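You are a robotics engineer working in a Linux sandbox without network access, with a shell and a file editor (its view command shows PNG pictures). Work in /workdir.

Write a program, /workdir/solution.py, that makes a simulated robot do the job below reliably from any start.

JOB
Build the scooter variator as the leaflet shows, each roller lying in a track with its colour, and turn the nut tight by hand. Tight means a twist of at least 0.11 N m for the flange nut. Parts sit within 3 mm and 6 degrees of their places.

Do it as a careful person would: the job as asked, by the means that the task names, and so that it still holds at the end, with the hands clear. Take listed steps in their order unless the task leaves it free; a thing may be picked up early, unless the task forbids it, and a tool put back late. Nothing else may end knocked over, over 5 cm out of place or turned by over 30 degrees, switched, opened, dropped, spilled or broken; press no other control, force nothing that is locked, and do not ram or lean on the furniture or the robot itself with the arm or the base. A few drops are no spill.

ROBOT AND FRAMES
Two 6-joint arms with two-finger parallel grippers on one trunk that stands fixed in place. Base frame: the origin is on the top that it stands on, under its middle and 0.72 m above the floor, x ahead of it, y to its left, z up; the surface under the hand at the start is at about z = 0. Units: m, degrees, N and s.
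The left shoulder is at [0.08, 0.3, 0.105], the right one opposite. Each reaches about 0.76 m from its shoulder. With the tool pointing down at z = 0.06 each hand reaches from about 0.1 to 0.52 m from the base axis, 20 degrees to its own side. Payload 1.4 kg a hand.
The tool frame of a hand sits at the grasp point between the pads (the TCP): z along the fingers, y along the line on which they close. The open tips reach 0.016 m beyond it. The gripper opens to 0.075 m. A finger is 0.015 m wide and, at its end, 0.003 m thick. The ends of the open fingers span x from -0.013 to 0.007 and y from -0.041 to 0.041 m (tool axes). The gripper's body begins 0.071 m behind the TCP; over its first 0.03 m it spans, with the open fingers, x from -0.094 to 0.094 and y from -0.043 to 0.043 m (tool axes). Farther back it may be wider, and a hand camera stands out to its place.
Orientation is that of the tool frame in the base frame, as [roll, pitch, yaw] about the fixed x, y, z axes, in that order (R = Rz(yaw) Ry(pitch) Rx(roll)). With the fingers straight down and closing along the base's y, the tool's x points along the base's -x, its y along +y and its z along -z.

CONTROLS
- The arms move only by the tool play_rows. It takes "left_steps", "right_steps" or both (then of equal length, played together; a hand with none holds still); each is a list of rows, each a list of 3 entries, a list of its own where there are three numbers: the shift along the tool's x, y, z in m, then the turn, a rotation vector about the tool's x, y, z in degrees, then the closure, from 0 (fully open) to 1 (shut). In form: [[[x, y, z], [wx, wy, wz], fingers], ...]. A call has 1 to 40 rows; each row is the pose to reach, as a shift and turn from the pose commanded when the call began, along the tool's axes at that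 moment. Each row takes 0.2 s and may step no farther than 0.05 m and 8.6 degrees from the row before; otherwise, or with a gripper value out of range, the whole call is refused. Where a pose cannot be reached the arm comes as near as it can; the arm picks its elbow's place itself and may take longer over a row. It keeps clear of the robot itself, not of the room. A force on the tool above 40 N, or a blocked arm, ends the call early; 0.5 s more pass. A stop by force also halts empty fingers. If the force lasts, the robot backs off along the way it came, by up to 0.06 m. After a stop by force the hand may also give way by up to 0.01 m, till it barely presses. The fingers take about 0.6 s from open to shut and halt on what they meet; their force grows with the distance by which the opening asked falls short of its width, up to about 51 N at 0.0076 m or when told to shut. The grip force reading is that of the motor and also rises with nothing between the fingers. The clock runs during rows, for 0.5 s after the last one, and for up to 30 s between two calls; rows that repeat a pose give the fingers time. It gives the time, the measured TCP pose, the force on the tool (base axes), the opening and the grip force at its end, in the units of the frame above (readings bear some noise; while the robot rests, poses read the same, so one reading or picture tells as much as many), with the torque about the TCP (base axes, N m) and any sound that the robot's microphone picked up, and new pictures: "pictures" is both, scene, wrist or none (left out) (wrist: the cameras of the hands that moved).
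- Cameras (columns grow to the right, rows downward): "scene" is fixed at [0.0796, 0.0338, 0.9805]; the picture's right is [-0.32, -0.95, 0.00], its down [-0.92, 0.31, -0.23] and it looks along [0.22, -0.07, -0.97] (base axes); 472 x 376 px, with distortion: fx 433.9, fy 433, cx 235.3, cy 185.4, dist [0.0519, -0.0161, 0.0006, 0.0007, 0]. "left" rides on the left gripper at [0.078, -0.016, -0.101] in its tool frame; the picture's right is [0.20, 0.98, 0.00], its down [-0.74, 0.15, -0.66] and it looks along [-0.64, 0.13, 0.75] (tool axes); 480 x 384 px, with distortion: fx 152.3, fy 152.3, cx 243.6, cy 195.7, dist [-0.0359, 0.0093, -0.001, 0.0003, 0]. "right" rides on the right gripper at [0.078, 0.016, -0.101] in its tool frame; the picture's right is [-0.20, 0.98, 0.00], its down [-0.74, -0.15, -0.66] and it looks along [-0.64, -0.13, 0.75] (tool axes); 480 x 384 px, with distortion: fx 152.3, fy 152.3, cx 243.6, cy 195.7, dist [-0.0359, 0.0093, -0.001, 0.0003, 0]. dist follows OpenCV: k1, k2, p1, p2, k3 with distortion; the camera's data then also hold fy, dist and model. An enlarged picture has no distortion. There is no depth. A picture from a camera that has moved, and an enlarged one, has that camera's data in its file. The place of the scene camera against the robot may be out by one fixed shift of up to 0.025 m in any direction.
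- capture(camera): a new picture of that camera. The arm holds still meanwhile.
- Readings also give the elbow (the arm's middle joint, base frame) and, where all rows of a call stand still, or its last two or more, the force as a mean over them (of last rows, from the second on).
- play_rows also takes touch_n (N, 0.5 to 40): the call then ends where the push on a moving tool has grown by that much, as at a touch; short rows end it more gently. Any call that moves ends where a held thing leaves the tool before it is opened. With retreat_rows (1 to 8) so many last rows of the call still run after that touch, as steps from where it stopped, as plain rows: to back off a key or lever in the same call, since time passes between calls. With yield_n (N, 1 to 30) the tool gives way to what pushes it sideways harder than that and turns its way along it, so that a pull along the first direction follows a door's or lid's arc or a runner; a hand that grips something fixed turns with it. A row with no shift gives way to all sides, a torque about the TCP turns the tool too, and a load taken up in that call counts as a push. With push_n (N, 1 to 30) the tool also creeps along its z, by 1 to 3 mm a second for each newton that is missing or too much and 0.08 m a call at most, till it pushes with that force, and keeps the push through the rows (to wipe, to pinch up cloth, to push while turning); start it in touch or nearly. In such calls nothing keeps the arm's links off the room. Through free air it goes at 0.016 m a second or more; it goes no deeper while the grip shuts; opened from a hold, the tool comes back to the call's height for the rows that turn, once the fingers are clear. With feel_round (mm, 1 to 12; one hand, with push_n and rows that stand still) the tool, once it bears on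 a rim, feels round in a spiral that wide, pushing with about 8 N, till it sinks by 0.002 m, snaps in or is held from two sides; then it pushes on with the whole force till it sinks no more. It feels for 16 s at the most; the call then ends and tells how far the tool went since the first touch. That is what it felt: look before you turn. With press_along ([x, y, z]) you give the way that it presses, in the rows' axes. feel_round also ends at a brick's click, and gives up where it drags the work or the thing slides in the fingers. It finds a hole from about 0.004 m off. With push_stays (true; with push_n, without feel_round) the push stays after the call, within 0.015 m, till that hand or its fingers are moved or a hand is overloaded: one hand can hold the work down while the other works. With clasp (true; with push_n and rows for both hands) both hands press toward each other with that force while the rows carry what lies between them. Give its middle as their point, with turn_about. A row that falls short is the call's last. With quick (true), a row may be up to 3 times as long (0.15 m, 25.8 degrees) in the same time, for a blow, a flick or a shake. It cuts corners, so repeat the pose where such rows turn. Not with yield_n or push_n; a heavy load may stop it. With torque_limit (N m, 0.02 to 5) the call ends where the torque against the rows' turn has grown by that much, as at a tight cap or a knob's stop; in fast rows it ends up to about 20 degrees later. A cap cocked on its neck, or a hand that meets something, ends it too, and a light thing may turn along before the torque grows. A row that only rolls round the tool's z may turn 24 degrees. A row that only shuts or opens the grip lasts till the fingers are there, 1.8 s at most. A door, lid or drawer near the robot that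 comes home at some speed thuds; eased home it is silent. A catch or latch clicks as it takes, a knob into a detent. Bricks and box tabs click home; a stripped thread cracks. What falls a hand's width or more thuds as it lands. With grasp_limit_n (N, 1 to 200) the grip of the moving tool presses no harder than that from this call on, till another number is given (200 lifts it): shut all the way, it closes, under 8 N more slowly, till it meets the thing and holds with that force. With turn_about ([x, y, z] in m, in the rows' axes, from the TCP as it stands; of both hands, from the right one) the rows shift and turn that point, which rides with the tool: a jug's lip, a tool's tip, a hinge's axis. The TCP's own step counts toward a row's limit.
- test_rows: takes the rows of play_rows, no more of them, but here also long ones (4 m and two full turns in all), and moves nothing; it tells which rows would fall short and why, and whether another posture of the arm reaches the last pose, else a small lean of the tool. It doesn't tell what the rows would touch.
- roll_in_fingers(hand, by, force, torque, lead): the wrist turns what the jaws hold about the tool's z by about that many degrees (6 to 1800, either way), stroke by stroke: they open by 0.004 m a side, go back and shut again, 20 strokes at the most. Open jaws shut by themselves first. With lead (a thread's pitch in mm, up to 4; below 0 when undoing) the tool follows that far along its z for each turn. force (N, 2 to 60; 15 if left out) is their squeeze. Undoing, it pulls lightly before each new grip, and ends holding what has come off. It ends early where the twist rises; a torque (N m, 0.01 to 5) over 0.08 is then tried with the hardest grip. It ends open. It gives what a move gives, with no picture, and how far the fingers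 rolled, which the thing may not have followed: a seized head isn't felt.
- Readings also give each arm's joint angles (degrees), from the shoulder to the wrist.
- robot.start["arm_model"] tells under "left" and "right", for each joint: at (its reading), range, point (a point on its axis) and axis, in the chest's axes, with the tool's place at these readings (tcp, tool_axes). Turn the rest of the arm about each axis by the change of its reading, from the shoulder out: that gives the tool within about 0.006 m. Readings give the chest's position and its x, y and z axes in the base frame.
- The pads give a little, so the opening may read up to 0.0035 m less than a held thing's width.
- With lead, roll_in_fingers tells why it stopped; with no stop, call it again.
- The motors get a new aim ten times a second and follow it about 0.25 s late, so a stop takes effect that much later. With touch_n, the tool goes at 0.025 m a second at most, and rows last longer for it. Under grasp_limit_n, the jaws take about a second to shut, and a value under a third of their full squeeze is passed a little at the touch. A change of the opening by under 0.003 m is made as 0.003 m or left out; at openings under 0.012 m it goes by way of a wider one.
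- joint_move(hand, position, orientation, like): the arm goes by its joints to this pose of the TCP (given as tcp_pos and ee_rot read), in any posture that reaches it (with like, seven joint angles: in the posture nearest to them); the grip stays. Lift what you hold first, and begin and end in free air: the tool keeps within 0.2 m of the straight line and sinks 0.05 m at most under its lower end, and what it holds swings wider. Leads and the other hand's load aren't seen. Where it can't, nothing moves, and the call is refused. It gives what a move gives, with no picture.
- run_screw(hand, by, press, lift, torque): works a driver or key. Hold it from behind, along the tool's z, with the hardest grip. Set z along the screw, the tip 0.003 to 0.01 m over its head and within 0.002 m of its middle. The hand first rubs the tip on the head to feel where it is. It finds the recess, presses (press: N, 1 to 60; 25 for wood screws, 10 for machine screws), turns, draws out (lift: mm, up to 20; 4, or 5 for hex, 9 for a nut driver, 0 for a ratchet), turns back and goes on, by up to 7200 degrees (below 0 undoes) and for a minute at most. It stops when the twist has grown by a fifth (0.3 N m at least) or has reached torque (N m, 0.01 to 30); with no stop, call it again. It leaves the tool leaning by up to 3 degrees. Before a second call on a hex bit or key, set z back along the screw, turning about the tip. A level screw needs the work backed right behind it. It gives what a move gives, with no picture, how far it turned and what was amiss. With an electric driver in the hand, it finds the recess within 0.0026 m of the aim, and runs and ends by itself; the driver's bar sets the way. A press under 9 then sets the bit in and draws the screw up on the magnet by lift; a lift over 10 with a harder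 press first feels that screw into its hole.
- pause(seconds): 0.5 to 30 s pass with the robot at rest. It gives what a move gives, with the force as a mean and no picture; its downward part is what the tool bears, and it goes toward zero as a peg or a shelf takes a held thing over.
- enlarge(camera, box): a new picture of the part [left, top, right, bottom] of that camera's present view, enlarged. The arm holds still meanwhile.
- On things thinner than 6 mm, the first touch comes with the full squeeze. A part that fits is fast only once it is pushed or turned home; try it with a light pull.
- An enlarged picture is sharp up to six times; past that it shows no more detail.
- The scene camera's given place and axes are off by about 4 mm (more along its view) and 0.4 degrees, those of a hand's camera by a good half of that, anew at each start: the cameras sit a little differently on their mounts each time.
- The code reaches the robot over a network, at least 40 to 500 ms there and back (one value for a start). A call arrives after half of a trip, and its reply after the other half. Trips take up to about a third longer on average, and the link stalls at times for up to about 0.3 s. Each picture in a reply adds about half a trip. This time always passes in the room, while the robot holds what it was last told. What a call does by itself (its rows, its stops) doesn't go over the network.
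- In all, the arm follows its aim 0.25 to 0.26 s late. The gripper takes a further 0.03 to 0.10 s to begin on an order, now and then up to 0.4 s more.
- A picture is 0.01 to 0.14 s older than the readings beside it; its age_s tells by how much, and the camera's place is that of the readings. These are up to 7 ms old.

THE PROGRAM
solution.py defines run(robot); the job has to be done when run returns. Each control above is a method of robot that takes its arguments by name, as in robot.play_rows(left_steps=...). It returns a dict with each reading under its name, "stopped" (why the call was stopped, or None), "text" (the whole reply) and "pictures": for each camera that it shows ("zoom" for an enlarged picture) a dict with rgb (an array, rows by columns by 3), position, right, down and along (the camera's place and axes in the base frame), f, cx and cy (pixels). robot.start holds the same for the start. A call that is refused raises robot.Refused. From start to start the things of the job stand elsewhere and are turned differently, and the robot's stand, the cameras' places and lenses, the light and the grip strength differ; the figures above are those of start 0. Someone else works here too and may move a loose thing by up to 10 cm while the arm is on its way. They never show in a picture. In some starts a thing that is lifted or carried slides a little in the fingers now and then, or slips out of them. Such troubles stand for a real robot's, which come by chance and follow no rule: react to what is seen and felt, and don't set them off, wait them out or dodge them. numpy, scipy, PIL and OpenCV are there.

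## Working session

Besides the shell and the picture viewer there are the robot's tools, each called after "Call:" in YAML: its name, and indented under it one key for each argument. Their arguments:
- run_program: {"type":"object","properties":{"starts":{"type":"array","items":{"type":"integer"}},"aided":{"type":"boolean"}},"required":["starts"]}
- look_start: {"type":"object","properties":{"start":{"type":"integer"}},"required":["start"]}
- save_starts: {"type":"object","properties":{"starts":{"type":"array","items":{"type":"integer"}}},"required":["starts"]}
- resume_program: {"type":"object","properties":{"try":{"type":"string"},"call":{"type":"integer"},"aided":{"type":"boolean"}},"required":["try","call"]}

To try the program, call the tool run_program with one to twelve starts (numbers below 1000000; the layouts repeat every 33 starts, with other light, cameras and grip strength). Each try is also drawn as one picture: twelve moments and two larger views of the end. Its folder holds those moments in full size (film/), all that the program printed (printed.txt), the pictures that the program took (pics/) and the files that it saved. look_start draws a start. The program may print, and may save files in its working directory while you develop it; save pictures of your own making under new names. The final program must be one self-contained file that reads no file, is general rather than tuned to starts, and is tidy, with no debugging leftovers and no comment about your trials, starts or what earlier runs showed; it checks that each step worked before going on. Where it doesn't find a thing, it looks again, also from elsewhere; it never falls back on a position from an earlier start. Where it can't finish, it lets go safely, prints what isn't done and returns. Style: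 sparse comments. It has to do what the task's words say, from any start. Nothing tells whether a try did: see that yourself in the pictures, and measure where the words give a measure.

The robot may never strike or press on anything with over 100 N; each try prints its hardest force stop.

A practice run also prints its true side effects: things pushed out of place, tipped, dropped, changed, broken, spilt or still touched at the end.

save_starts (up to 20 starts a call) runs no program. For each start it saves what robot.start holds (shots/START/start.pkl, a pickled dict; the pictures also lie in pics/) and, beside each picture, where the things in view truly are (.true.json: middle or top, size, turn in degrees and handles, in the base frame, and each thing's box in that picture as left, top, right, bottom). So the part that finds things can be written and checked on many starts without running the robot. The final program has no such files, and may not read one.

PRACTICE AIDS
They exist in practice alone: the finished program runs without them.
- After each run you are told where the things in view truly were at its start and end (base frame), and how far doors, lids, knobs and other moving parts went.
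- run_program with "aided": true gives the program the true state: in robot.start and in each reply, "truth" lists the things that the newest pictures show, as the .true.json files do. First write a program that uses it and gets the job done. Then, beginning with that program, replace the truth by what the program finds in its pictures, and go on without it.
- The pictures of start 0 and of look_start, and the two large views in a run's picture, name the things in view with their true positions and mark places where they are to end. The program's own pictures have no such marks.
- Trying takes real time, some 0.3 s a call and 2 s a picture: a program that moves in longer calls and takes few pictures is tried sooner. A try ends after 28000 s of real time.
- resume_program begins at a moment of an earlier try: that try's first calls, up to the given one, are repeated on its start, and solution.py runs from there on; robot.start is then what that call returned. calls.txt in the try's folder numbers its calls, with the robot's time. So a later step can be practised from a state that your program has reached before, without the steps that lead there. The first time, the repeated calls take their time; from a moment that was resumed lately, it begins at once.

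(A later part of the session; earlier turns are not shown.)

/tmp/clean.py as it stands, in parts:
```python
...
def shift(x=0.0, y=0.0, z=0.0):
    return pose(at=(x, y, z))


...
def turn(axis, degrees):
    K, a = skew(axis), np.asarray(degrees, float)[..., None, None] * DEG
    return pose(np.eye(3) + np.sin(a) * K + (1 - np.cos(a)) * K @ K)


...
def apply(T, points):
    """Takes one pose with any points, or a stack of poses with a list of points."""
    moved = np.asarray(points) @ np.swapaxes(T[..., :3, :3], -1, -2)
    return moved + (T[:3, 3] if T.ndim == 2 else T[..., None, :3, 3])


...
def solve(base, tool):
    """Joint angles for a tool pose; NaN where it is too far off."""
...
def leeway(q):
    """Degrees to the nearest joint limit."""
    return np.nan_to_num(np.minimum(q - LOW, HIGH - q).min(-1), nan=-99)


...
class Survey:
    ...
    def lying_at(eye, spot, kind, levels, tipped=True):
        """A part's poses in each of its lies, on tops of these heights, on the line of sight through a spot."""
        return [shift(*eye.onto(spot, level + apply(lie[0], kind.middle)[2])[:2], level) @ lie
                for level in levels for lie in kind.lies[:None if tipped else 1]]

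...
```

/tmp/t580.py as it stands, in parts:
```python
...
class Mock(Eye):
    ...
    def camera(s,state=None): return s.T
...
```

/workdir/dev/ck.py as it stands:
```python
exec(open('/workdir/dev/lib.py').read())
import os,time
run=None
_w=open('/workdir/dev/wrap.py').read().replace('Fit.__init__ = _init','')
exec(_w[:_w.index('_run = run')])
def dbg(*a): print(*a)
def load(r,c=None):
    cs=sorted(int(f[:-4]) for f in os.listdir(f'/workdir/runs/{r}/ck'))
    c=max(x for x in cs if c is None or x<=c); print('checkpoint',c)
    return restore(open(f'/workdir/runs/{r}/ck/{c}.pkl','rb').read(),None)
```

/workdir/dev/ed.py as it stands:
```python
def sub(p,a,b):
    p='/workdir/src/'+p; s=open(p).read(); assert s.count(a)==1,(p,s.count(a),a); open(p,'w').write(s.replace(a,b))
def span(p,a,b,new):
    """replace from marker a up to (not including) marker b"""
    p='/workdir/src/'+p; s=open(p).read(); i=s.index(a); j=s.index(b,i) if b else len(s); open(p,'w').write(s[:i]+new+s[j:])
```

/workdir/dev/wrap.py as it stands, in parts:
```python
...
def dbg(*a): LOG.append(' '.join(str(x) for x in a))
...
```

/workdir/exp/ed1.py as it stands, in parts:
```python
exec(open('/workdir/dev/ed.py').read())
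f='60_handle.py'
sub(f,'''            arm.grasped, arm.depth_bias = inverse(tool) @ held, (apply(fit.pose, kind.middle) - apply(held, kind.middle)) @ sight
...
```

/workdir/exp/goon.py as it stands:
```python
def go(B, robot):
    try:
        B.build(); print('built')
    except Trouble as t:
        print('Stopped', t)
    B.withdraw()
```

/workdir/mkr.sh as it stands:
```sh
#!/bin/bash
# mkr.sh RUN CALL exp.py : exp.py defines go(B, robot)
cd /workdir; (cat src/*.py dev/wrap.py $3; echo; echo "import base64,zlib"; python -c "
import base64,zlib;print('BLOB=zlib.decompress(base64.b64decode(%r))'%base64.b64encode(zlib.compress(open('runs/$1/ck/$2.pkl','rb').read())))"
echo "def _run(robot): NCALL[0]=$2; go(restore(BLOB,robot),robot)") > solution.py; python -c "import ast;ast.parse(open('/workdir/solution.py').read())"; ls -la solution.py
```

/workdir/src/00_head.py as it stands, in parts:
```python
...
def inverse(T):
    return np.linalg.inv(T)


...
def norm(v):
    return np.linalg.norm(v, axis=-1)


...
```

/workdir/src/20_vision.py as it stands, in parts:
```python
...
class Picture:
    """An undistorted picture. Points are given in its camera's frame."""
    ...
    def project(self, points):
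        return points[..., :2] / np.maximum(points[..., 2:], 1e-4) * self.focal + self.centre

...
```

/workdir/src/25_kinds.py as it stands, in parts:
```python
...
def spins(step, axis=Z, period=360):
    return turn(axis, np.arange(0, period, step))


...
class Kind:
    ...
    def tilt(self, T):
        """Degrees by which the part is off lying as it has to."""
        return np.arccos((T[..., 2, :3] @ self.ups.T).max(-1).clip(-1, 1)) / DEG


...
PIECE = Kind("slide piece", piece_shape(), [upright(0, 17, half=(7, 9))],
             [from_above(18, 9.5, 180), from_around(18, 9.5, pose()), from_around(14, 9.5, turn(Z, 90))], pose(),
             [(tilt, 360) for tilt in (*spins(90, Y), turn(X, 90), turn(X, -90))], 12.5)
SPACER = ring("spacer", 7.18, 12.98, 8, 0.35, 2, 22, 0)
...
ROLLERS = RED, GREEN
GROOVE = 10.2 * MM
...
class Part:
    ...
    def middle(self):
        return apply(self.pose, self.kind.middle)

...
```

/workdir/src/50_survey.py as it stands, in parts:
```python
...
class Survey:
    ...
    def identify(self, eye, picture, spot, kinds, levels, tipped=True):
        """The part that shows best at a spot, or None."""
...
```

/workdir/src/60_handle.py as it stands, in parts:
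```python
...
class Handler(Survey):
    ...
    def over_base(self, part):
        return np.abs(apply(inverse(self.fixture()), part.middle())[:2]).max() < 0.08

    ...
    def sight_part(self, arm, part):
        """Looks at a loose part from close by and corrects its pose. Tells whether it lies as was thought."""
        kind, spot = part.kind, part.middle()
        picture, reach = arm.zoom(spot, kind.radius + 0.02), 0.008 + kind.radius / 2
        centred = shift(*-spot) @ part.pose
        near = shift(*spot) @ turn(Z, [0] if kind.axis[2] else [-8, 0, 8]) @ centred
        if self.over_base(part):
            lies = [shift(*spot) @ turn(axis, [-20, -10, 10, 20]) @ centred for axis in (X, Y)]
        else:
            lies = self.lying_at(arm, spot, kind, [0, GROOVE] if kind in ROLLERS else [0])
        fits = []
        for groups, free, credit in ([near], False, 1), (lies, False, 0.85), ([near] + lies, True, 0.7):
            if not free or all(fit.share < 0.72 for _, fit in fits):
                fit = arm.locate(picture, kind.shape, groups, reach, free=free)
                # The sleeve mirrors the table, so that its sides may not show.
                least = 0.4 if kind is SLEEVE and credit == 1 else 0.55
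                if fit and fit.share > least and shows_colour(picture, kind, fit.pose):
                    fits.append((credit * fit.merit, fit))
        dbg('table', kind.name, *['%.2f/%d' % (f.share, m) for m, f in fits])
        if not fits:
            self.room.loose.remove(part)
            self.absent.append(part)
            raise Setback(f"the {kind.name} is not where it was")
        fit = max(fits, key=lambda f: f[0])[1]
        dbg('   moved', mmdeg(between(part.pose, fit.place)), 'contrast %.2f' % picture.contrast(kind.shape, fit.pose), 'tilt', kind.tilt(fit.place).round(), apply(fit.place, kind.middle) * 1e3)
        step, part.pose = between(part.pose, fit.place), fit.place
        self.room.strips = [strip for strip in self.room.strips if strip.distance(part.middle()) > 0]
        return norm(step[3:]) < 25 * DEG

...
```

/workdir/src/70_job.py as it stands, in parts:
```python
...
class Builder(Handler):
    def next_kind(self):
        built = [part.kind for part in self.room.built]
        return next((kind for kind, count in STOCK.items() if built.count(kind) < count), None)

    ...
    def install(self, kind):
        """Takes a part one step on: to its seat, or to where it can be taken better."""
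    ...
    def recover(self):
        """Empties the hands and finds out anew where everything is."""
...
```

View /workdir/view/z.png

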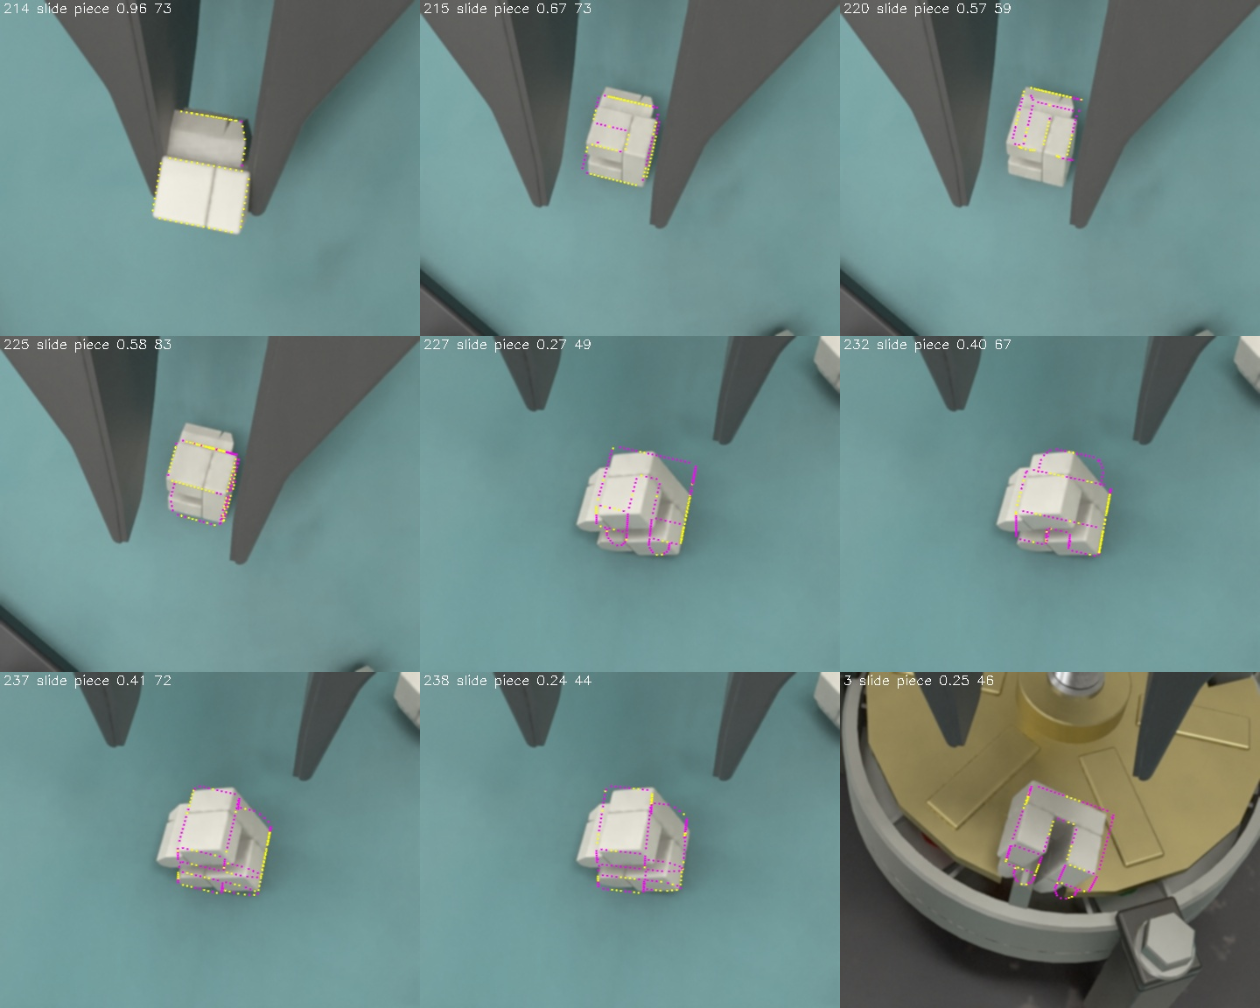

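```bash
cd /workdir && python - <<'E'
exec(open('dev/ed.py').read())
span('60_handle.py', "        centred = shift(*-spot) @ part.pose", "            if not free or all(", """        centred = shift(*-spot) @ part.pose
        near = shift(*spot) @ turn(Z, [0] if kind.axis[2] else [-8, 0, 8]) @ centred
        tilted = [shift(*spot) @ turn(axis, [-20, -10, 10, 20]) @ centred for axis in (X, Y)]
        lies = [] if self.over_base(part) else self.lying_at(arm, spot, kind, [0, GROOVE] if kind in ROLLERS else [0])
        fits = []
        for groups, free, credit in ([near], False, 1), (lies, False, 0.85), ([near] + (lies or tilted), True, 0.7):
""")
sub('25_kinds.py', "[(tilt, 360) for tilt in (*spins(90, Y), turn(X, 90), turn(X, -90))], 12.5)", "[(tilt, 360) for tilt in (*turn(Y, [0, 90, 180, -90, -69]), *turn(X, [90, -90, 62.5, -62.5]))], 12.5)")
E
cat > /tmp/t.py <<'E'
exec(open('/workdir/solution.py').read())
for lie in PIECE.lies:
    P = apply(lie[0], PIECE.shape.points); low = P[P[:,2] < 0.25e-3]
    print(PIECE.tilt(lie[0]).round(), len(low), (low.min(0)*1e3).round(1), (low.max(0)*1e3).round(1), (apply(lie[0], PIECE.middle)*1e3).round(1))
E
python dev/clean.py && python /tmp/t.py; ./mkr.sh 078_start608 542 exp/goon.py; sed -n 1,200p src/40_room.py
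```

```text
unused globals set()
unused attributes set()
2052 lines
0.0 34 [-4.1 -5.2  0. ] [7.  5.2 0. ] [0.  0.  8.5]
90.0 90 [-8.5 -9.   0. ] [8.5 9.  0. ] [0. 0. 7.]
180.0 78 [-7. -9.  0.] [7. 9. 0.] [0.  0.  8.5]
90.0 54 [-8.5 -9.   0. ] [1. 9. 0.] [0. 0. 7.]
69.0 36 [-1.6 -7.5  0. ] [6.5 7.5 0.2] [0.  0.  6.9]
90.0 46 [-7.  -8.5  0. ] [7. 1. 0.] [0. 0. 9.]
90.0 46 [-7. -1.  0.] [7.  8.5 0. ] [0. 0. 9.]
63.0 31 [-5.7 -3.3  0. ] [7.  5.2 0.1] [0.  0.  8.5]
63.0 31 [-5.7 -5.2  0. ] [7.  3.3 0.1] [0.  0.  8.5]
-rw-r--r-- 1 agent agent 148382 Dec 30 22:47 solution.py


# ---------------------------------------------------------------- keeping clear

# Rows of balls that cover an arm: the frame, the two ends and the radius, in mm.
ARM_BALLS = [(1, (0, 0, 160), (0, 0, 264), 49), (2, (0, 0, 40), (245, 0, 60), 43), (3, (74, 0, -10), (74, 0, 65), 41)]
TUCKED = [(-8, 22, 62), (-15, 10, 75), (-30, 30, 70)]
LEAFLET_LEAN = 26.4


def lean(tools):
    """Degrees by which each tool pose is off the vertical."""
    return np.arccos(np.clip(-tools[..., 2, 2], -1, 1)) / DEG


def finger_points(opening):
    points = []
    for side in -1, 1:
        levels = finger_corners(side, opening)
        for lower, upper, n in zip(levels, levels[1:], (3, 4, 4)):
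            for front_in, front_out, back_out, back_in in np.linspace(lower, upper, n, endpoint=False):
                count = int(min(6, (front_in[0] - back_in[0]) / 5)) + 1
                points += [*np.linspace(front_in, back_in, count), *np.linspace(front_out, back_out, count)]
        points += list(levels[-1])
    return np.array(points) * MM


def balls(frames, rows):
    centres, radii = [], []
    for frame, a, b, radius in rows:
        row = np.linspace(a, b, 2 + int(norm(np.subtract(a, b)) / radius)) * MM
        centres.append(apply(frames[frame], row))
        radii.append(np.full(len(row), radius * MM))
    return np.concatenate(centres, -2), np.concatenate(radii)


def hand_balls(arm, frames, opening, load):
    """Centres and radii of balls over the hand, its fingers and the part that they hold."""
    wide = max(19, opening / MM / 2)
    rows = [(6, (x, -wide, -82), (x, wide, -82), 26) for x in (-70, -42, -14)]
    rows += [(5, (0, 0, 0), (56, 0, 0), 36), (6, (84, -16 * arm.outward, -117), (12, 0, -122), 17)]
    centres, radii = balls(frames, rows)
    fingers = finger_points(opening)
    held = apply(load.pose, load.kind.shape.points[::4]) if load else np.zeros((0, 3))
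    centres = np.concatenate([centres, apply(frames[6], np.vstack([fingers, held]))], -2)
    return centres, np.r_[radii, 0.05 * (TIP[2] - fingers[:, 2]), np.zeros(len(held))]


def least_gaps(solids, frames, centres, radii):
    """The least distance between the solids and the arm, given the balls over its hand."""
    links, sizes = balls(frames, ARM_BALLS)
    gaps, hand = np.full(len(centres), np.inf), apply(frames[6], [[-0.02, 0, -0.07]])[:, 0]
    for solid in solids:
        gaps = np.minimum(gaps, (solid.distance(links) - sizes).min(1))
        near = solid.distance(hand) < 0.18
        if near.any():
            gaps[near] = np.minimum(gaps[near], (solid.distance(centres[near]) - radii).min(1))
    return gaps


class Room:
    """What is known to stand on the table, and the robot itself, as large as its controller takes it."""

    def __init__(self, arms):
        self.arms, self.loose, self.built = arms, [], []
        self.fixture, self.leaflet, self.strips, self.failures = None, None, [], []
        self.stand = [upright(0, 50, 50), upright(0, 100, 30), Solid(shift(z=0.1) @ turn(Y, -22), 0, 900, 21)]
        for arm in arms:
            self.stand += [Solid(arm.base @ shift(-0.009), -105, -36, 21, half=(24, 87)), Solid(arm.base, -105, 25, 35)]

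    def robot(self, but=None, parked=False):
        solids = list(self.stand)
        for arm in self.arms:
            if arm is not but:
                frames = chain(arm.base, arm.rest if parked else arm.q)
                forearm = frames[2] @ shift(z=0.045) @ turn(Y, 90)
                solids += [Solid(frames[1], -30, 320, 52), Solid(forearm, -50, 290, 55),
                           Solid(frames[6], -240, 20, 70, half=(45, 0))]
        return solids

    def things(self, skip=None, loose=True):
        solids = self.strips + [s for part in self.loose if part is not skip for s in part.solids()] if loose else []
        if self.leaflet is not None:
            solids += [Solid(self.leaflet @ turn(Y, LEAFLET_LEAN) @ shift(0.05), -5, 302, half=(54, 216))]
        if self.fixture is not None:
            inside = fixture_solids() + [s for part in self.built if part is not skip for s in part.solids()]
            solids += [s.moved(self.fixture) for s in inside]
        return solids

    def gaps(self, arm, q, opening, load=None, skip=None, parked=False):
        """For each row of joint angles, how far the arm is from the things and how far from the robot itself."""
        frames = arm.linkage().frames(q)
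        centres, radii = hand_balls(arm, frames, opening, load)
        things = np.minimum((centres[..., 2] - radii).min(1), least_gaps(self.things(skip), frames, centres, radii))
        frames = chain(arm.base, q)
        centres, radii = hand_balls(arm, frames, opening, load)
        out, axis = centres - frames[1][:, None, :3, 3], frames[1][:, None, :3, 2]
        upper_arm = (norm(out - (out * axis).sum(-1, keepdims=True).clip(0, 0.264) * axis) - radii).min(1) - 0.043
        return np.array([things, np.minimum(upper_arm, least_gaps(self.robot(arm, parked), frames, centres, radii))])

    def raised(self, arm, q, height):
        """The posture with the tool that much higher, leaning outward as far as it has to."""
        linkage = arm.linkage()
        tool = linkage.tool(q)
        across = turn(Z, q[0])[:3, 1]
        tools = pose(at=tool[:3, 3] + height * Z) @ turn(across, -np.arange(0, 61, 3)) @ pose(tool[:3, :3])
        options = linkage.joints(tools)
        free = leeway(options) > min(2, leeway(q) - 0.5)
        return options[free.argmax()] if free.any() else q

    def spare(self, arm, waypoints):
        """By how much the arm keeps clearer on a route than it should; near the ends less is asked."""
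        q = np.vstack([np.linspace(a, b, 2 + int((np.abs(b - a) * [1, 1, 1, 0.6, 0.6, 0.3]).max()))
                       for a, b in zip([arm.q] + waypoints, waypoints)])
        gaps = self.gaps(arm, q, max(arm.opening, OPEN * (1 - arm.closure)), arm.load).min(0)
        tips = apply(arm.linkage().tool(q), TIP[None])[:, 0]
        to_ends, end_gaps = tips[:, None] - tips[[0, -1]], gaps[[0, -1]]
        wanted = (np.minimum(0.7 * end_gaps, end_gaps.min()) + 0.25 * norm(to_ends)).min(1).clip(None, 0.016)
        hanging = max(0, apply(arm.load.pose, arm.load.kind.shape.points)[:, 2].max() - TIP[2]) if arm.load else 0
        lowest = tips[:, 2] - hanging
        high = (lowest[[0, -1]] + norm(to_ends[..., :2])).min(1).clip(None, 0.045)
        return min((gaps - wanted).min(), (lowest - high + 0.003).min())

    def route(self, arm, goal):
        """Waypoints from where the arm is to the goal, as low as they can safely be."""
        lifts = [(self.raised(arm, arm.q, h), self.raised(arm, goal, h)) for h in (0.02, 0.04, 0.06, 0.085, 0.11, 0.15)]
        routes = [[goal]] + [[a, b, goal] for a, _ in lifts for _, b in lifts]
        for a, b in lifts + [(arm.q, goal)]:
            for posture in TUCKED:
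                tuck = [np.r_[q[0], posture, 0, q[5]] for q in (a, b)]
                routes += [[a, (tuck[0] + tuck[1]) / 2, b, goal], [a, *tuck, b, goal]]
        best = -1, None
        for waypoints in sorted(routes, key=lambda w: self.length(arm, w)):
            spare = self.spare(arm, waypoints)
            if spare >= 0:
                return waypoints
            best = max(best, (spare, waypoints), key=lambda b: b[0])
        if best[0] < -0.008:
            raise Setback(f"the {arm.name} arm finds no clear way")
        return best[1]

    @staticmethod
    def length(arm, waypoints):
        q = np.array([arm.q] + waypoints)
        return norm(np.diff(chain(pose(), q)[-1][:, :3, 3], axis=0)).sum() + 0.0005 * np.abs(np.diff(q, axis=0)).sum()

    def costs(self, arm, tools, opening, rise, back=0.0, skip=None):
        """How awkward each tool pose is to reach from rise above and back along the fingers; infinite if impossible."""
        rounded = tools.reshape(-1, 16).round(4) + 0.0
        _, first, again = np.unique(rounded, axis=0, return_index=True, return_inverse=True)
        unique = flat(tools)[first]
        approach = np.array([unique, shift(z=rise / 2) @ unique, shift(z=rise) @ unique @ shift(z=-back)])
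        q = arm.linkage().joints(approach)
        room = leeway(q).min(0)
        costs, free = np.full(len(unique), np.inf), (room > 0.6) & (lean(unique) < 55)
        if free.any():
            things, own = np.min([self.gaps(arm, level[free], opening, skip=skip, parked=True) for level in q], 0) / MM
            crowding = 4 / room[free] + 2 / (things.clip(-0.3) + 0.5) + (12 - own).clip(0) ** 2 / 24
            costs[free] = np.where((things > -0.3) & (own > -5), crowding, np.inf)
        for T in self.failures:
            likeness = (unique[:, :3, :3] * T[:3, :3]).sum((1, 2)) * (norm(unique[:, :2, 3] - T[:2, 3]) < 0.035)
            costs += 1.5 * (likeness > 2.85) + 3 * (likeness > 2.985)
        return costs[again.ravel()].reshape(tools.shape[:-2]) + lean(tools) / 25
```

```bash
cd /workdir && cat dev/replay.py | head -60; ls runs/079_start608/ck | sort -n | tr '\n' ' '; sed -n '696,704p' runs/079_start608/calls.txt
```

```text
"""Replays the calibration pictures of a try offline: python dev/replay.py RUN..."""
exec(open('/workdir/dev/ck.py').read())
from PIL import Image
def dbg(*a): pass
def data(f):
    d=json.load(open(f)); d['rgb']=np.array(Image.open(f[:-5]+'.png').convert('RGB')); return d
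class Fake:
    class Refused(Exception): pass
SH=[]
_F0=Fit.__init__
def _F1(self,*a,**k): _F0(self,*a,**k); SH.append(self)
Fit.__init__=_F1
def replay(run,extra=()):
    R=Fake(); R.start=pickle.load(open(f'/workdir/shots/{run.split("start")[1]}/start.pkl','rb'))
    B=Builder(R)
    fs=sorted([f for f in glob.glob(f'/workdir/runs/{run}/pics/*.json') if 'true' not in f and '/000_' not in f],key=lambda f:int(os.path.basename(f).split('_')[0]))
    kinds=[f.split('_')[-1][:-5] for f in fs]
    def put(arm,f):
        p=Picture(data(f),arm.gains); arm.q=solve(arm.base,p.stated@inverse(arm.mount)); return p
    def whose(f):
        st=Picture(data(f)).stated
        return min(B.arms,key=lambda a:abs((inverse(a.base)@st@inverse(a.mount)@inverse(LINKS[5]))[1,3]) if 0 else np.nan_to_num(-leeway(solve(a.base,st@inverse(a.mount))),nan=99))
    assert kinds[4]=='scene'
    for arm,ff in zip(B.arms,(fs[:2],fs[2:4])):
        it=iter(ff); arm.grip=lambda o,arm=arm:setattr(arm,'opening',o); arm.zoom=lambda *a,arm=arm,it=it:put(arm,next(it)); arm.measure_fingers()
    L=max(i for i,k in enumerate(kinds[:45]) if k=='left' and kinds[i+1:i+8]==['zoom']*7 and kinds[i+8]=='right')
    cap=max(i for i in range(L-1) if kinds[i]!='zoom'); eye=B.arms[kinds[cap]=='right']
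    a=B.arms[0]; p=put(a,fs[L-1]); cam=a.camera(); spot=a.onto(cam[:3,3]+cam[:3,:3]@p.rays(p.size/2),.03); p=put(eye,fs[L-2])
    for _ in range(2): fit=eye.locate(p,FIXTURE,[shift(*spot[:2])@spins(5)],.04,tries=6); spot=fit.place[:3,3]
    B.first_fixture=fit.place; B.room.fixture=fit.place
    out=[f'{run} spot {eye.name[0]}{fit.share*100:.0f}']
    def see(arm,f):
        p=put(arm,f); before=arm.camera(); exp=inverse(before)@B.fixture(); SH.clear(); T=B.sight_fixture(arm,p); fit=max(SH,key=lambda f:f.merit)
        return f'{fit.share*100:.0f}/{norm((fit.pose-exp)[:3,3])*1e3:.0f}'
    for arm,idx in (B.arms[0],[L-1,*range(L+1,L+7)]),(B.arms[1],[L+7,*range(L+9,L+15)]):
        out.append('|'); out+=[see(arm,fs[i]) for i in idx]
    for side,n in extra:
        out+=['|',see(B.arms[side],glob.glob(f'/workdir/runs/{run}/pics/{n:03d}_*.json')[0])]
    print(*out,B.fixture()[:2,3].round(3),flush=True)
    return B
LEARN=os.environ.get('LEARN','1')=='1'; NF=[1]
if __name__=='__main__':
    for run in sys.argv[1:]:
        try: replay(run,[])
        except Exception as e: print(run,repr(e))
542.pkl 547.pkl 550.pkl 553.pkl 556.pkl 561.pkl 564.pkl 569.pkl 572.pkl 577.pkl 580.pkl 583.pkl 586.pkl 589.pkl 592.pkl 595.pkl 598.pkl 601.pkl 668.pkl 685.pkl 698.pkl 826.pkl 842.pkl 874.pkl 891.pkl 922.pkl 1038.pkl 1151.pkl 1266.pkl 1379.pkl 1493.pkl 1606.pkl 1715.pkl 1823.pkl 1936.pkl 2045.pkl 2155.pkl 2264.pkl 2371.pkl 2484.pkl 2591.pkl 2700.pkl 2808.pkl 2921.pkl 3030.pkl 3138.pkl 3247.pkl 696 866.1 s play_rows
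697 867.5 s play_rows
698 867.5 s enlarge
699 869.4 s play_rows
700 873.6 s play_rows
701 873.7 s enlarge
702 877.5 s play_rows
703 878.2 s joint_move
704 878.3 s capture
```

```bash
cd /workdir && cat dev/ck.py; ls runs/079_start608/pics | grep png | sort -n | awk -F_ '{print $1}' | head -120 | tr '\n' ' '
```

```text
exec(open('/workdir/dev/lib.py').read())
import os,time
run=None
_w=open('/workdir/dev/wrap.py').read().replace('Fit.__init__ = _init','')
exec(_w[:_w.index('_run = run')])
def dbg(*a): print(*a)
def load(r,c=None):
    cs=sorted(int(f[:-4]) for f in os.listdir(f'/workdir/runs/{r}/ck'))
    c=max(x for x in cs if c is None or x<=c); print('checkpoint',c)
    return restore(open(f'/workdir/runs/{r}/ck/{c}.pkl','rb').read(),None)
586 591 594 597 600 604 606 609 612 614 617 621 623 626 629 632 635 638 642 645 648 651 653 663 673 675 676 677 678 679 680 682 683 684 685 686 687 691 692 693 694 695 696 697 698 703 704 706 707 711 712 716 717 721 723 733 735 737 748 751 754 755 757 758 759 760 761 762 764 765 766 767 768 769 773 774 775 776 777 778 779 780 784 785 788 789 793 794 798 799 804 805 806 807 808 809 811 812 814 815 816 817 818 820 824 825 826 827 829 830 831 832 834 835 836 838 839 840 841 842 
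```

```bash
cd /workdir && cat > /tmp/t2.py <<'E'
exec(open('/workdir/dev/ck.py').read())
from PIL import Image
def data(f):
    d=json.load(open(f)); d['rgb']=np.array(Image.open(f[:-5]+'.png').convert('RGB')); return d
B=load('079_start608',698); arm=B.arms[0]
spot=np.array([.2855,.3445,.0085])
n=0
for f in sorted(glob.glob('/workdir/runs/079_start608/pics/*_zoom.json'),key=lambda f:int(os.path.basename(f).split('_')[0])):
    k=int(os.path.basename(f).split('_')[0])
    if k<670 or k>1100: continue
    p=Picture(data(f),arm.gains)
    eye = B.scene if p.stated[2,3]>.9 else arm
    if eye is arm:
        q=solve(arm.base,p.stated@inverse(arm.mount))
        if not leeway(q)>-5: continue
        arm.q=q
    uv=p.project(apply(inverse(eye.camera()),spot))
    if norm(uv-p.size/2)>60 or norm(spot-eye.camera()[:3,3])/p.focal[0]*p.size[1]>.13: continue
    t=time.process_time()
    part=B.identify(eye,p,spot,[PIECE],[0])
    print(k,eye.name,part and (PIECE.tilt(part.pose).round(),part.middle()*1e3), round(time.process_time()-t,1))
    n+=1
    if n>10: break
E
python /tmp/t2.py
```

```text
checkpoint 698
ident left slide piece 0.56 contrast 0.73 tilt 63.0 [276.53 358.56   8.49]
737 left None 1.0
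ident left slide piece 0.87 contrast 1.00 tilt 63.0 [285.35 345.63   8.49]
748 left (np.float64(63.0), array([285.35, 345.63,   8.49])) 1.0
ident left slide piece 0.79 contrast 1.00 tilt 63.0 [285.28 343.74   8.49]
751 left (np.float64(63.0), array([285.28, 343.74,   8.49])) 1.1
```

```bash
cd /workdir && sed -i 's/if k<670 or k>1100: continue/if k<752: continue/; s/>60 or norm(spot-eye.camera()\[:3,3\])\/p.focal\[0\]\*p.size\[1\]>.13/>90 or norm(spot-eye.camera()[:3,3])\/p.focal[0]*p.size[1]>.3/' /tmp/t2.py && timeout 200 python /tmp/t2.py
cat > exp/goon.py <<'E'
def go(B, robot):
    n0, unsure, sb = len(B.room.built), False, 0
    for _ in range(10):
        try:
            if unsure: B.recover()
            unsure = False
            if len(B.room.built) > n0: break
            B.install(B.next_kind())
        except Setback as s:
            print('Setback', s); dbg('SETBACK', s); unsure = True; sb += 1
            if sb > 2: break
    print('built', len(B.room.built))
E
./mkr.sh 078_start608 542 exp/goon.py
```

```text
checkpoint 698
ident scene slide piece 0.81 contrast 1.00 tilt 63.0 [283.91 343.63   8.49]
755 scene (np.float64(63.0), array([283.91, 343.63,   8.49])) 0.6
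ident left slide piece 0.82 contrast 1.00 tilt 63.0 [284.   343.2    8.49]
825 left (np.float64(63.0), array([284.  , 343.2 ,   8.49])) 1.1
ident left slide piece 0.82 contrast 1.00 tilt 63.0 [284.23 344.78   8.49]
830 left (np.float64(63.0), array([284.23, 344.78,   8.49])) 1.0
ident left slide piece 0.86 contrast 1.00 tilt 63.0 [285.32 344.76   8.49]
839 left (np.float64(63.0), array([285.32, 344.76,   8.49])) 1.0
ident left slide piece 0.76 contrast 1.00 tilt 63.0 [284.61 343.39   8.49]
865 left (np.float64(63.0), array([284.61, 343.39,   8.49])) 1.1
ident left slide piece 0.82 contrast 1.00 tilt 63.0 [284.78 344.46   8.49]
877 left (np.float64(63.0), array([284.78, 344.46,   8.49])) 1.1
ident scene slide piece 0.81 contrast 1.00 tilt 63.0 [283.93 343.64   8.49]
980 scene (np.float64(63.0), array([283.93, 343.64,   8.49])) 0.6
ident left slide piece 0.82 contrast 1.00 tilt 63.0 [283.99 343.87   8.49]
1039 left (np.float64(63.0), array([283.99, 343.87,   8.49])) 1.1
ident left slide piece 0.83 contrast 1.00 tilt 63.0 [284.34 344.77   8.49]
1044 left (np.float64(63.0), array([284.34, 344.77,   8.49])) 1.1
ident left slide piece 0.87 contrast 1.00 tilt 63.0 [285.71 344.96   8.49]
1053 left (np.float64(63.0), array([285.71, 344.96,   8.49])) 1.1
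ident left slide piece 0.81 contrast 1.00 tilt 63.0 [284.41 343.23   8.49]
1079 left (np.float64(63.0), array([284.41, 343.23,   8.49])) 1.1
-rw-r--r-- 1 agent agent 148670 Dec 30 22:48 solution.py
```

Call:
resume_program:
  try: "078_start608"
  call: 542

```text
start 608: the program ran to its end; ended at 691 s after 95 calls; force stops 0; side effects: none; picture: runs/080_start608/film.png
truly, at the start (base frame, m): long steel sleeve middle [0.172, -0.179, 0.019], turned -80.0 degrees; red roller middle [0.188, 0.482, 0.019], turned 179.0 degrees; red roller middle [0.187, 0.427, 0.019], turned 179.0 degrees; red roller middle [0.186, 0.372, 0.019], turned 179.0 degrees; green roller middle [0.428, 0.497, 0.019], turned 169.0 degrees; green roller middle [0.417, 0.443, 0.019], turned 169.0 degrees; green roller middle [0.406, 0.389, 0.019], turned 169.0 degrees; notched ramp plate middle [0.393, -0.138, 0.006], turned 107.0 degrees; white slide piece middle [0.36, 0.318, 0.009], turned 67.0 degrees; white slide piece middle [0.187, 0.097, 0.009], turned 152.0 degrees; white slide piece middle [0.377, 0.081, 0.009], turned -180.0 degrees; short black spacer middle [0.498, 0.2, 0.004], turned -96.0 degrees; flange nut middle [0.366, 0.027, 0.006], turned -169.0 degrees; grooved roller strip middle [0.187, 0.427, 0.006], turned -91.0 degrees; grooved roller strip middle [0.417, 0.443, 0.006], turned -101.0 degrees
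truly, at the end (base frame, m): notched ramp plate middle [0.295, 0.2, 0.068], turned 150.0 degrees; white slide piece middle [0.36, 0.318, 0.009], turned 67.0 degrees; white slide piece middle [0.316, 0.236, 0.067], turned 60.0 degrees; white slide piece middle [0.377, 0.081, 0.009], turned -180.0 degrees; short black spacer middle [0.498, 0.2, 0.004], turned -96.0 degrees; flange nut middle [0.366, 0.027, 0.006], turned -169.0 degrees; grooved roller strip middle [0.417, 0.443, 0.006], turned -101.0 degrees; grooved roller strip middle [0.187, 0.427, 0.006], turned -91.0 degrees; leaflet middle [0.629, 0.209, 0.133], turned -90.0 degrees
built 9
```

```bash
cd /workdir && grep -v "^fit " runs/080_start608/log.txt | cut -c1-170 | grep -v "^aim\|^load" | head -50; python dev/clean.py && cp solution.py old/solution_clean_081.py && cp -r src old/src_081
```

```text
plan slide piece 2.0 left lean 8.0 tilt 8.0
table slide piece 0.81/44
   moved [ -0.54  -4.92  -0.73 -27.71  -1.14  -0.94] contrast 1.00 tilt 20.0 [243.52 199.77  69.63]
plan slide piece 5.5 left lean 1.0 tilt 20.0 RELAY [0.14 0.19] 0.0 20.0
table slide piece 0.97/57
   moved [ 1.79 -1.11 -0.43  0.03 -0.73  2.01] contrast 1.00 tilt 20.0 [241.83 200.95  69.63]
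plan slide piece 6.0 left lean 22.0 tilt 20.0
table slide piece 0.87/75
   moved [-1.4  -0.11 -0.02 -0.03  0.67 -1.83] contrast 0.96 tilt 20.0 [243.13 201.12  69.63]
plan slide piece 11.0 left lean 30.0 tilt 20.0 RELAY [0.14 0.13] 10.0 40.0
table slide piece 0.85/60
   moved [ 0.63  0.92  0.32  0.01 -0.13  0.37] contrast 0.52 tilt 20.0 [242.52 200.14  69.63]
plan slide piece 6.0 left lean 22.0 tilt 20.0
table slide piece 0.91/82
   moved [-0.8  -0.91 -0.32  0.01 -0.15  0.41] contrast 0.98 tilt 20.0 [243.33 201.11  69.63]
plan slide piece 9.4 left lean 20.0 tilt 20.0 RELAY [0.14 0.13] 0.0 40.0
table slide piece 0.86/55
   moved [ 0.9   0.6   0.2   0.01 -0.13  0.37] contrast 0.60 tilt 20.0 [242.46 200.46  69.63]
table slide piece 0.87/47
   moved [ 0.02  0.5   0.18 -0.02  0.35 -0.95] contrast 0.98 tilt 20.0 [242.41 199.92  69.63]
pick slide piece left short 0.3 [ 0.08 -0.48 -0.27  0.15 -0.17 -0.15]
SLID slide piece [-1.21 -0.23  4.49 -0.03 13.1  -0.01]
CHECK calls 576 built 8 cpu 10
ident left slide piece 0.99 contrast 1.00 tilt 0.0 [141.4  129.99   8.5 ]
plan slide piece 1.4 left lean 0.0 tilt 0.0
table slide piece 0.88/74 0.88/63
   moved [-1.33  0.09 -0.   -0.   -0.    1.15] contrast 0.92 tilt 0.0 [141.5  131.32   8.5 ]
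table slide piece 0.89/76 0.89/64
   moved [ 0.02  0.14  0.    0.   -0.   -0.55] contrast 0.94 tilt 0.0 [141.64 131.3    8.5 ]
pick slide piece left short 0.1 [-0.28  0.43 -0.06 -0.04 -0.28 -0.15]
CHECK calls 606 built 8 cpu 16
entered slide piece 0.2 [-0.36 -0.28 -6.67] [-0.45  0.8  -5.54]
lowered slide piece 0.7 [0.1  0.37 2.26] [ 0.06  0.23 21.17]
seated slide piece 0.85 100 [-0.65 -0.13  0.43  0.58  0.04  0.51] [21.04 36.17 58.13] tilt 0.6
unused globals set()
unused attributes set()
2052 lines
```

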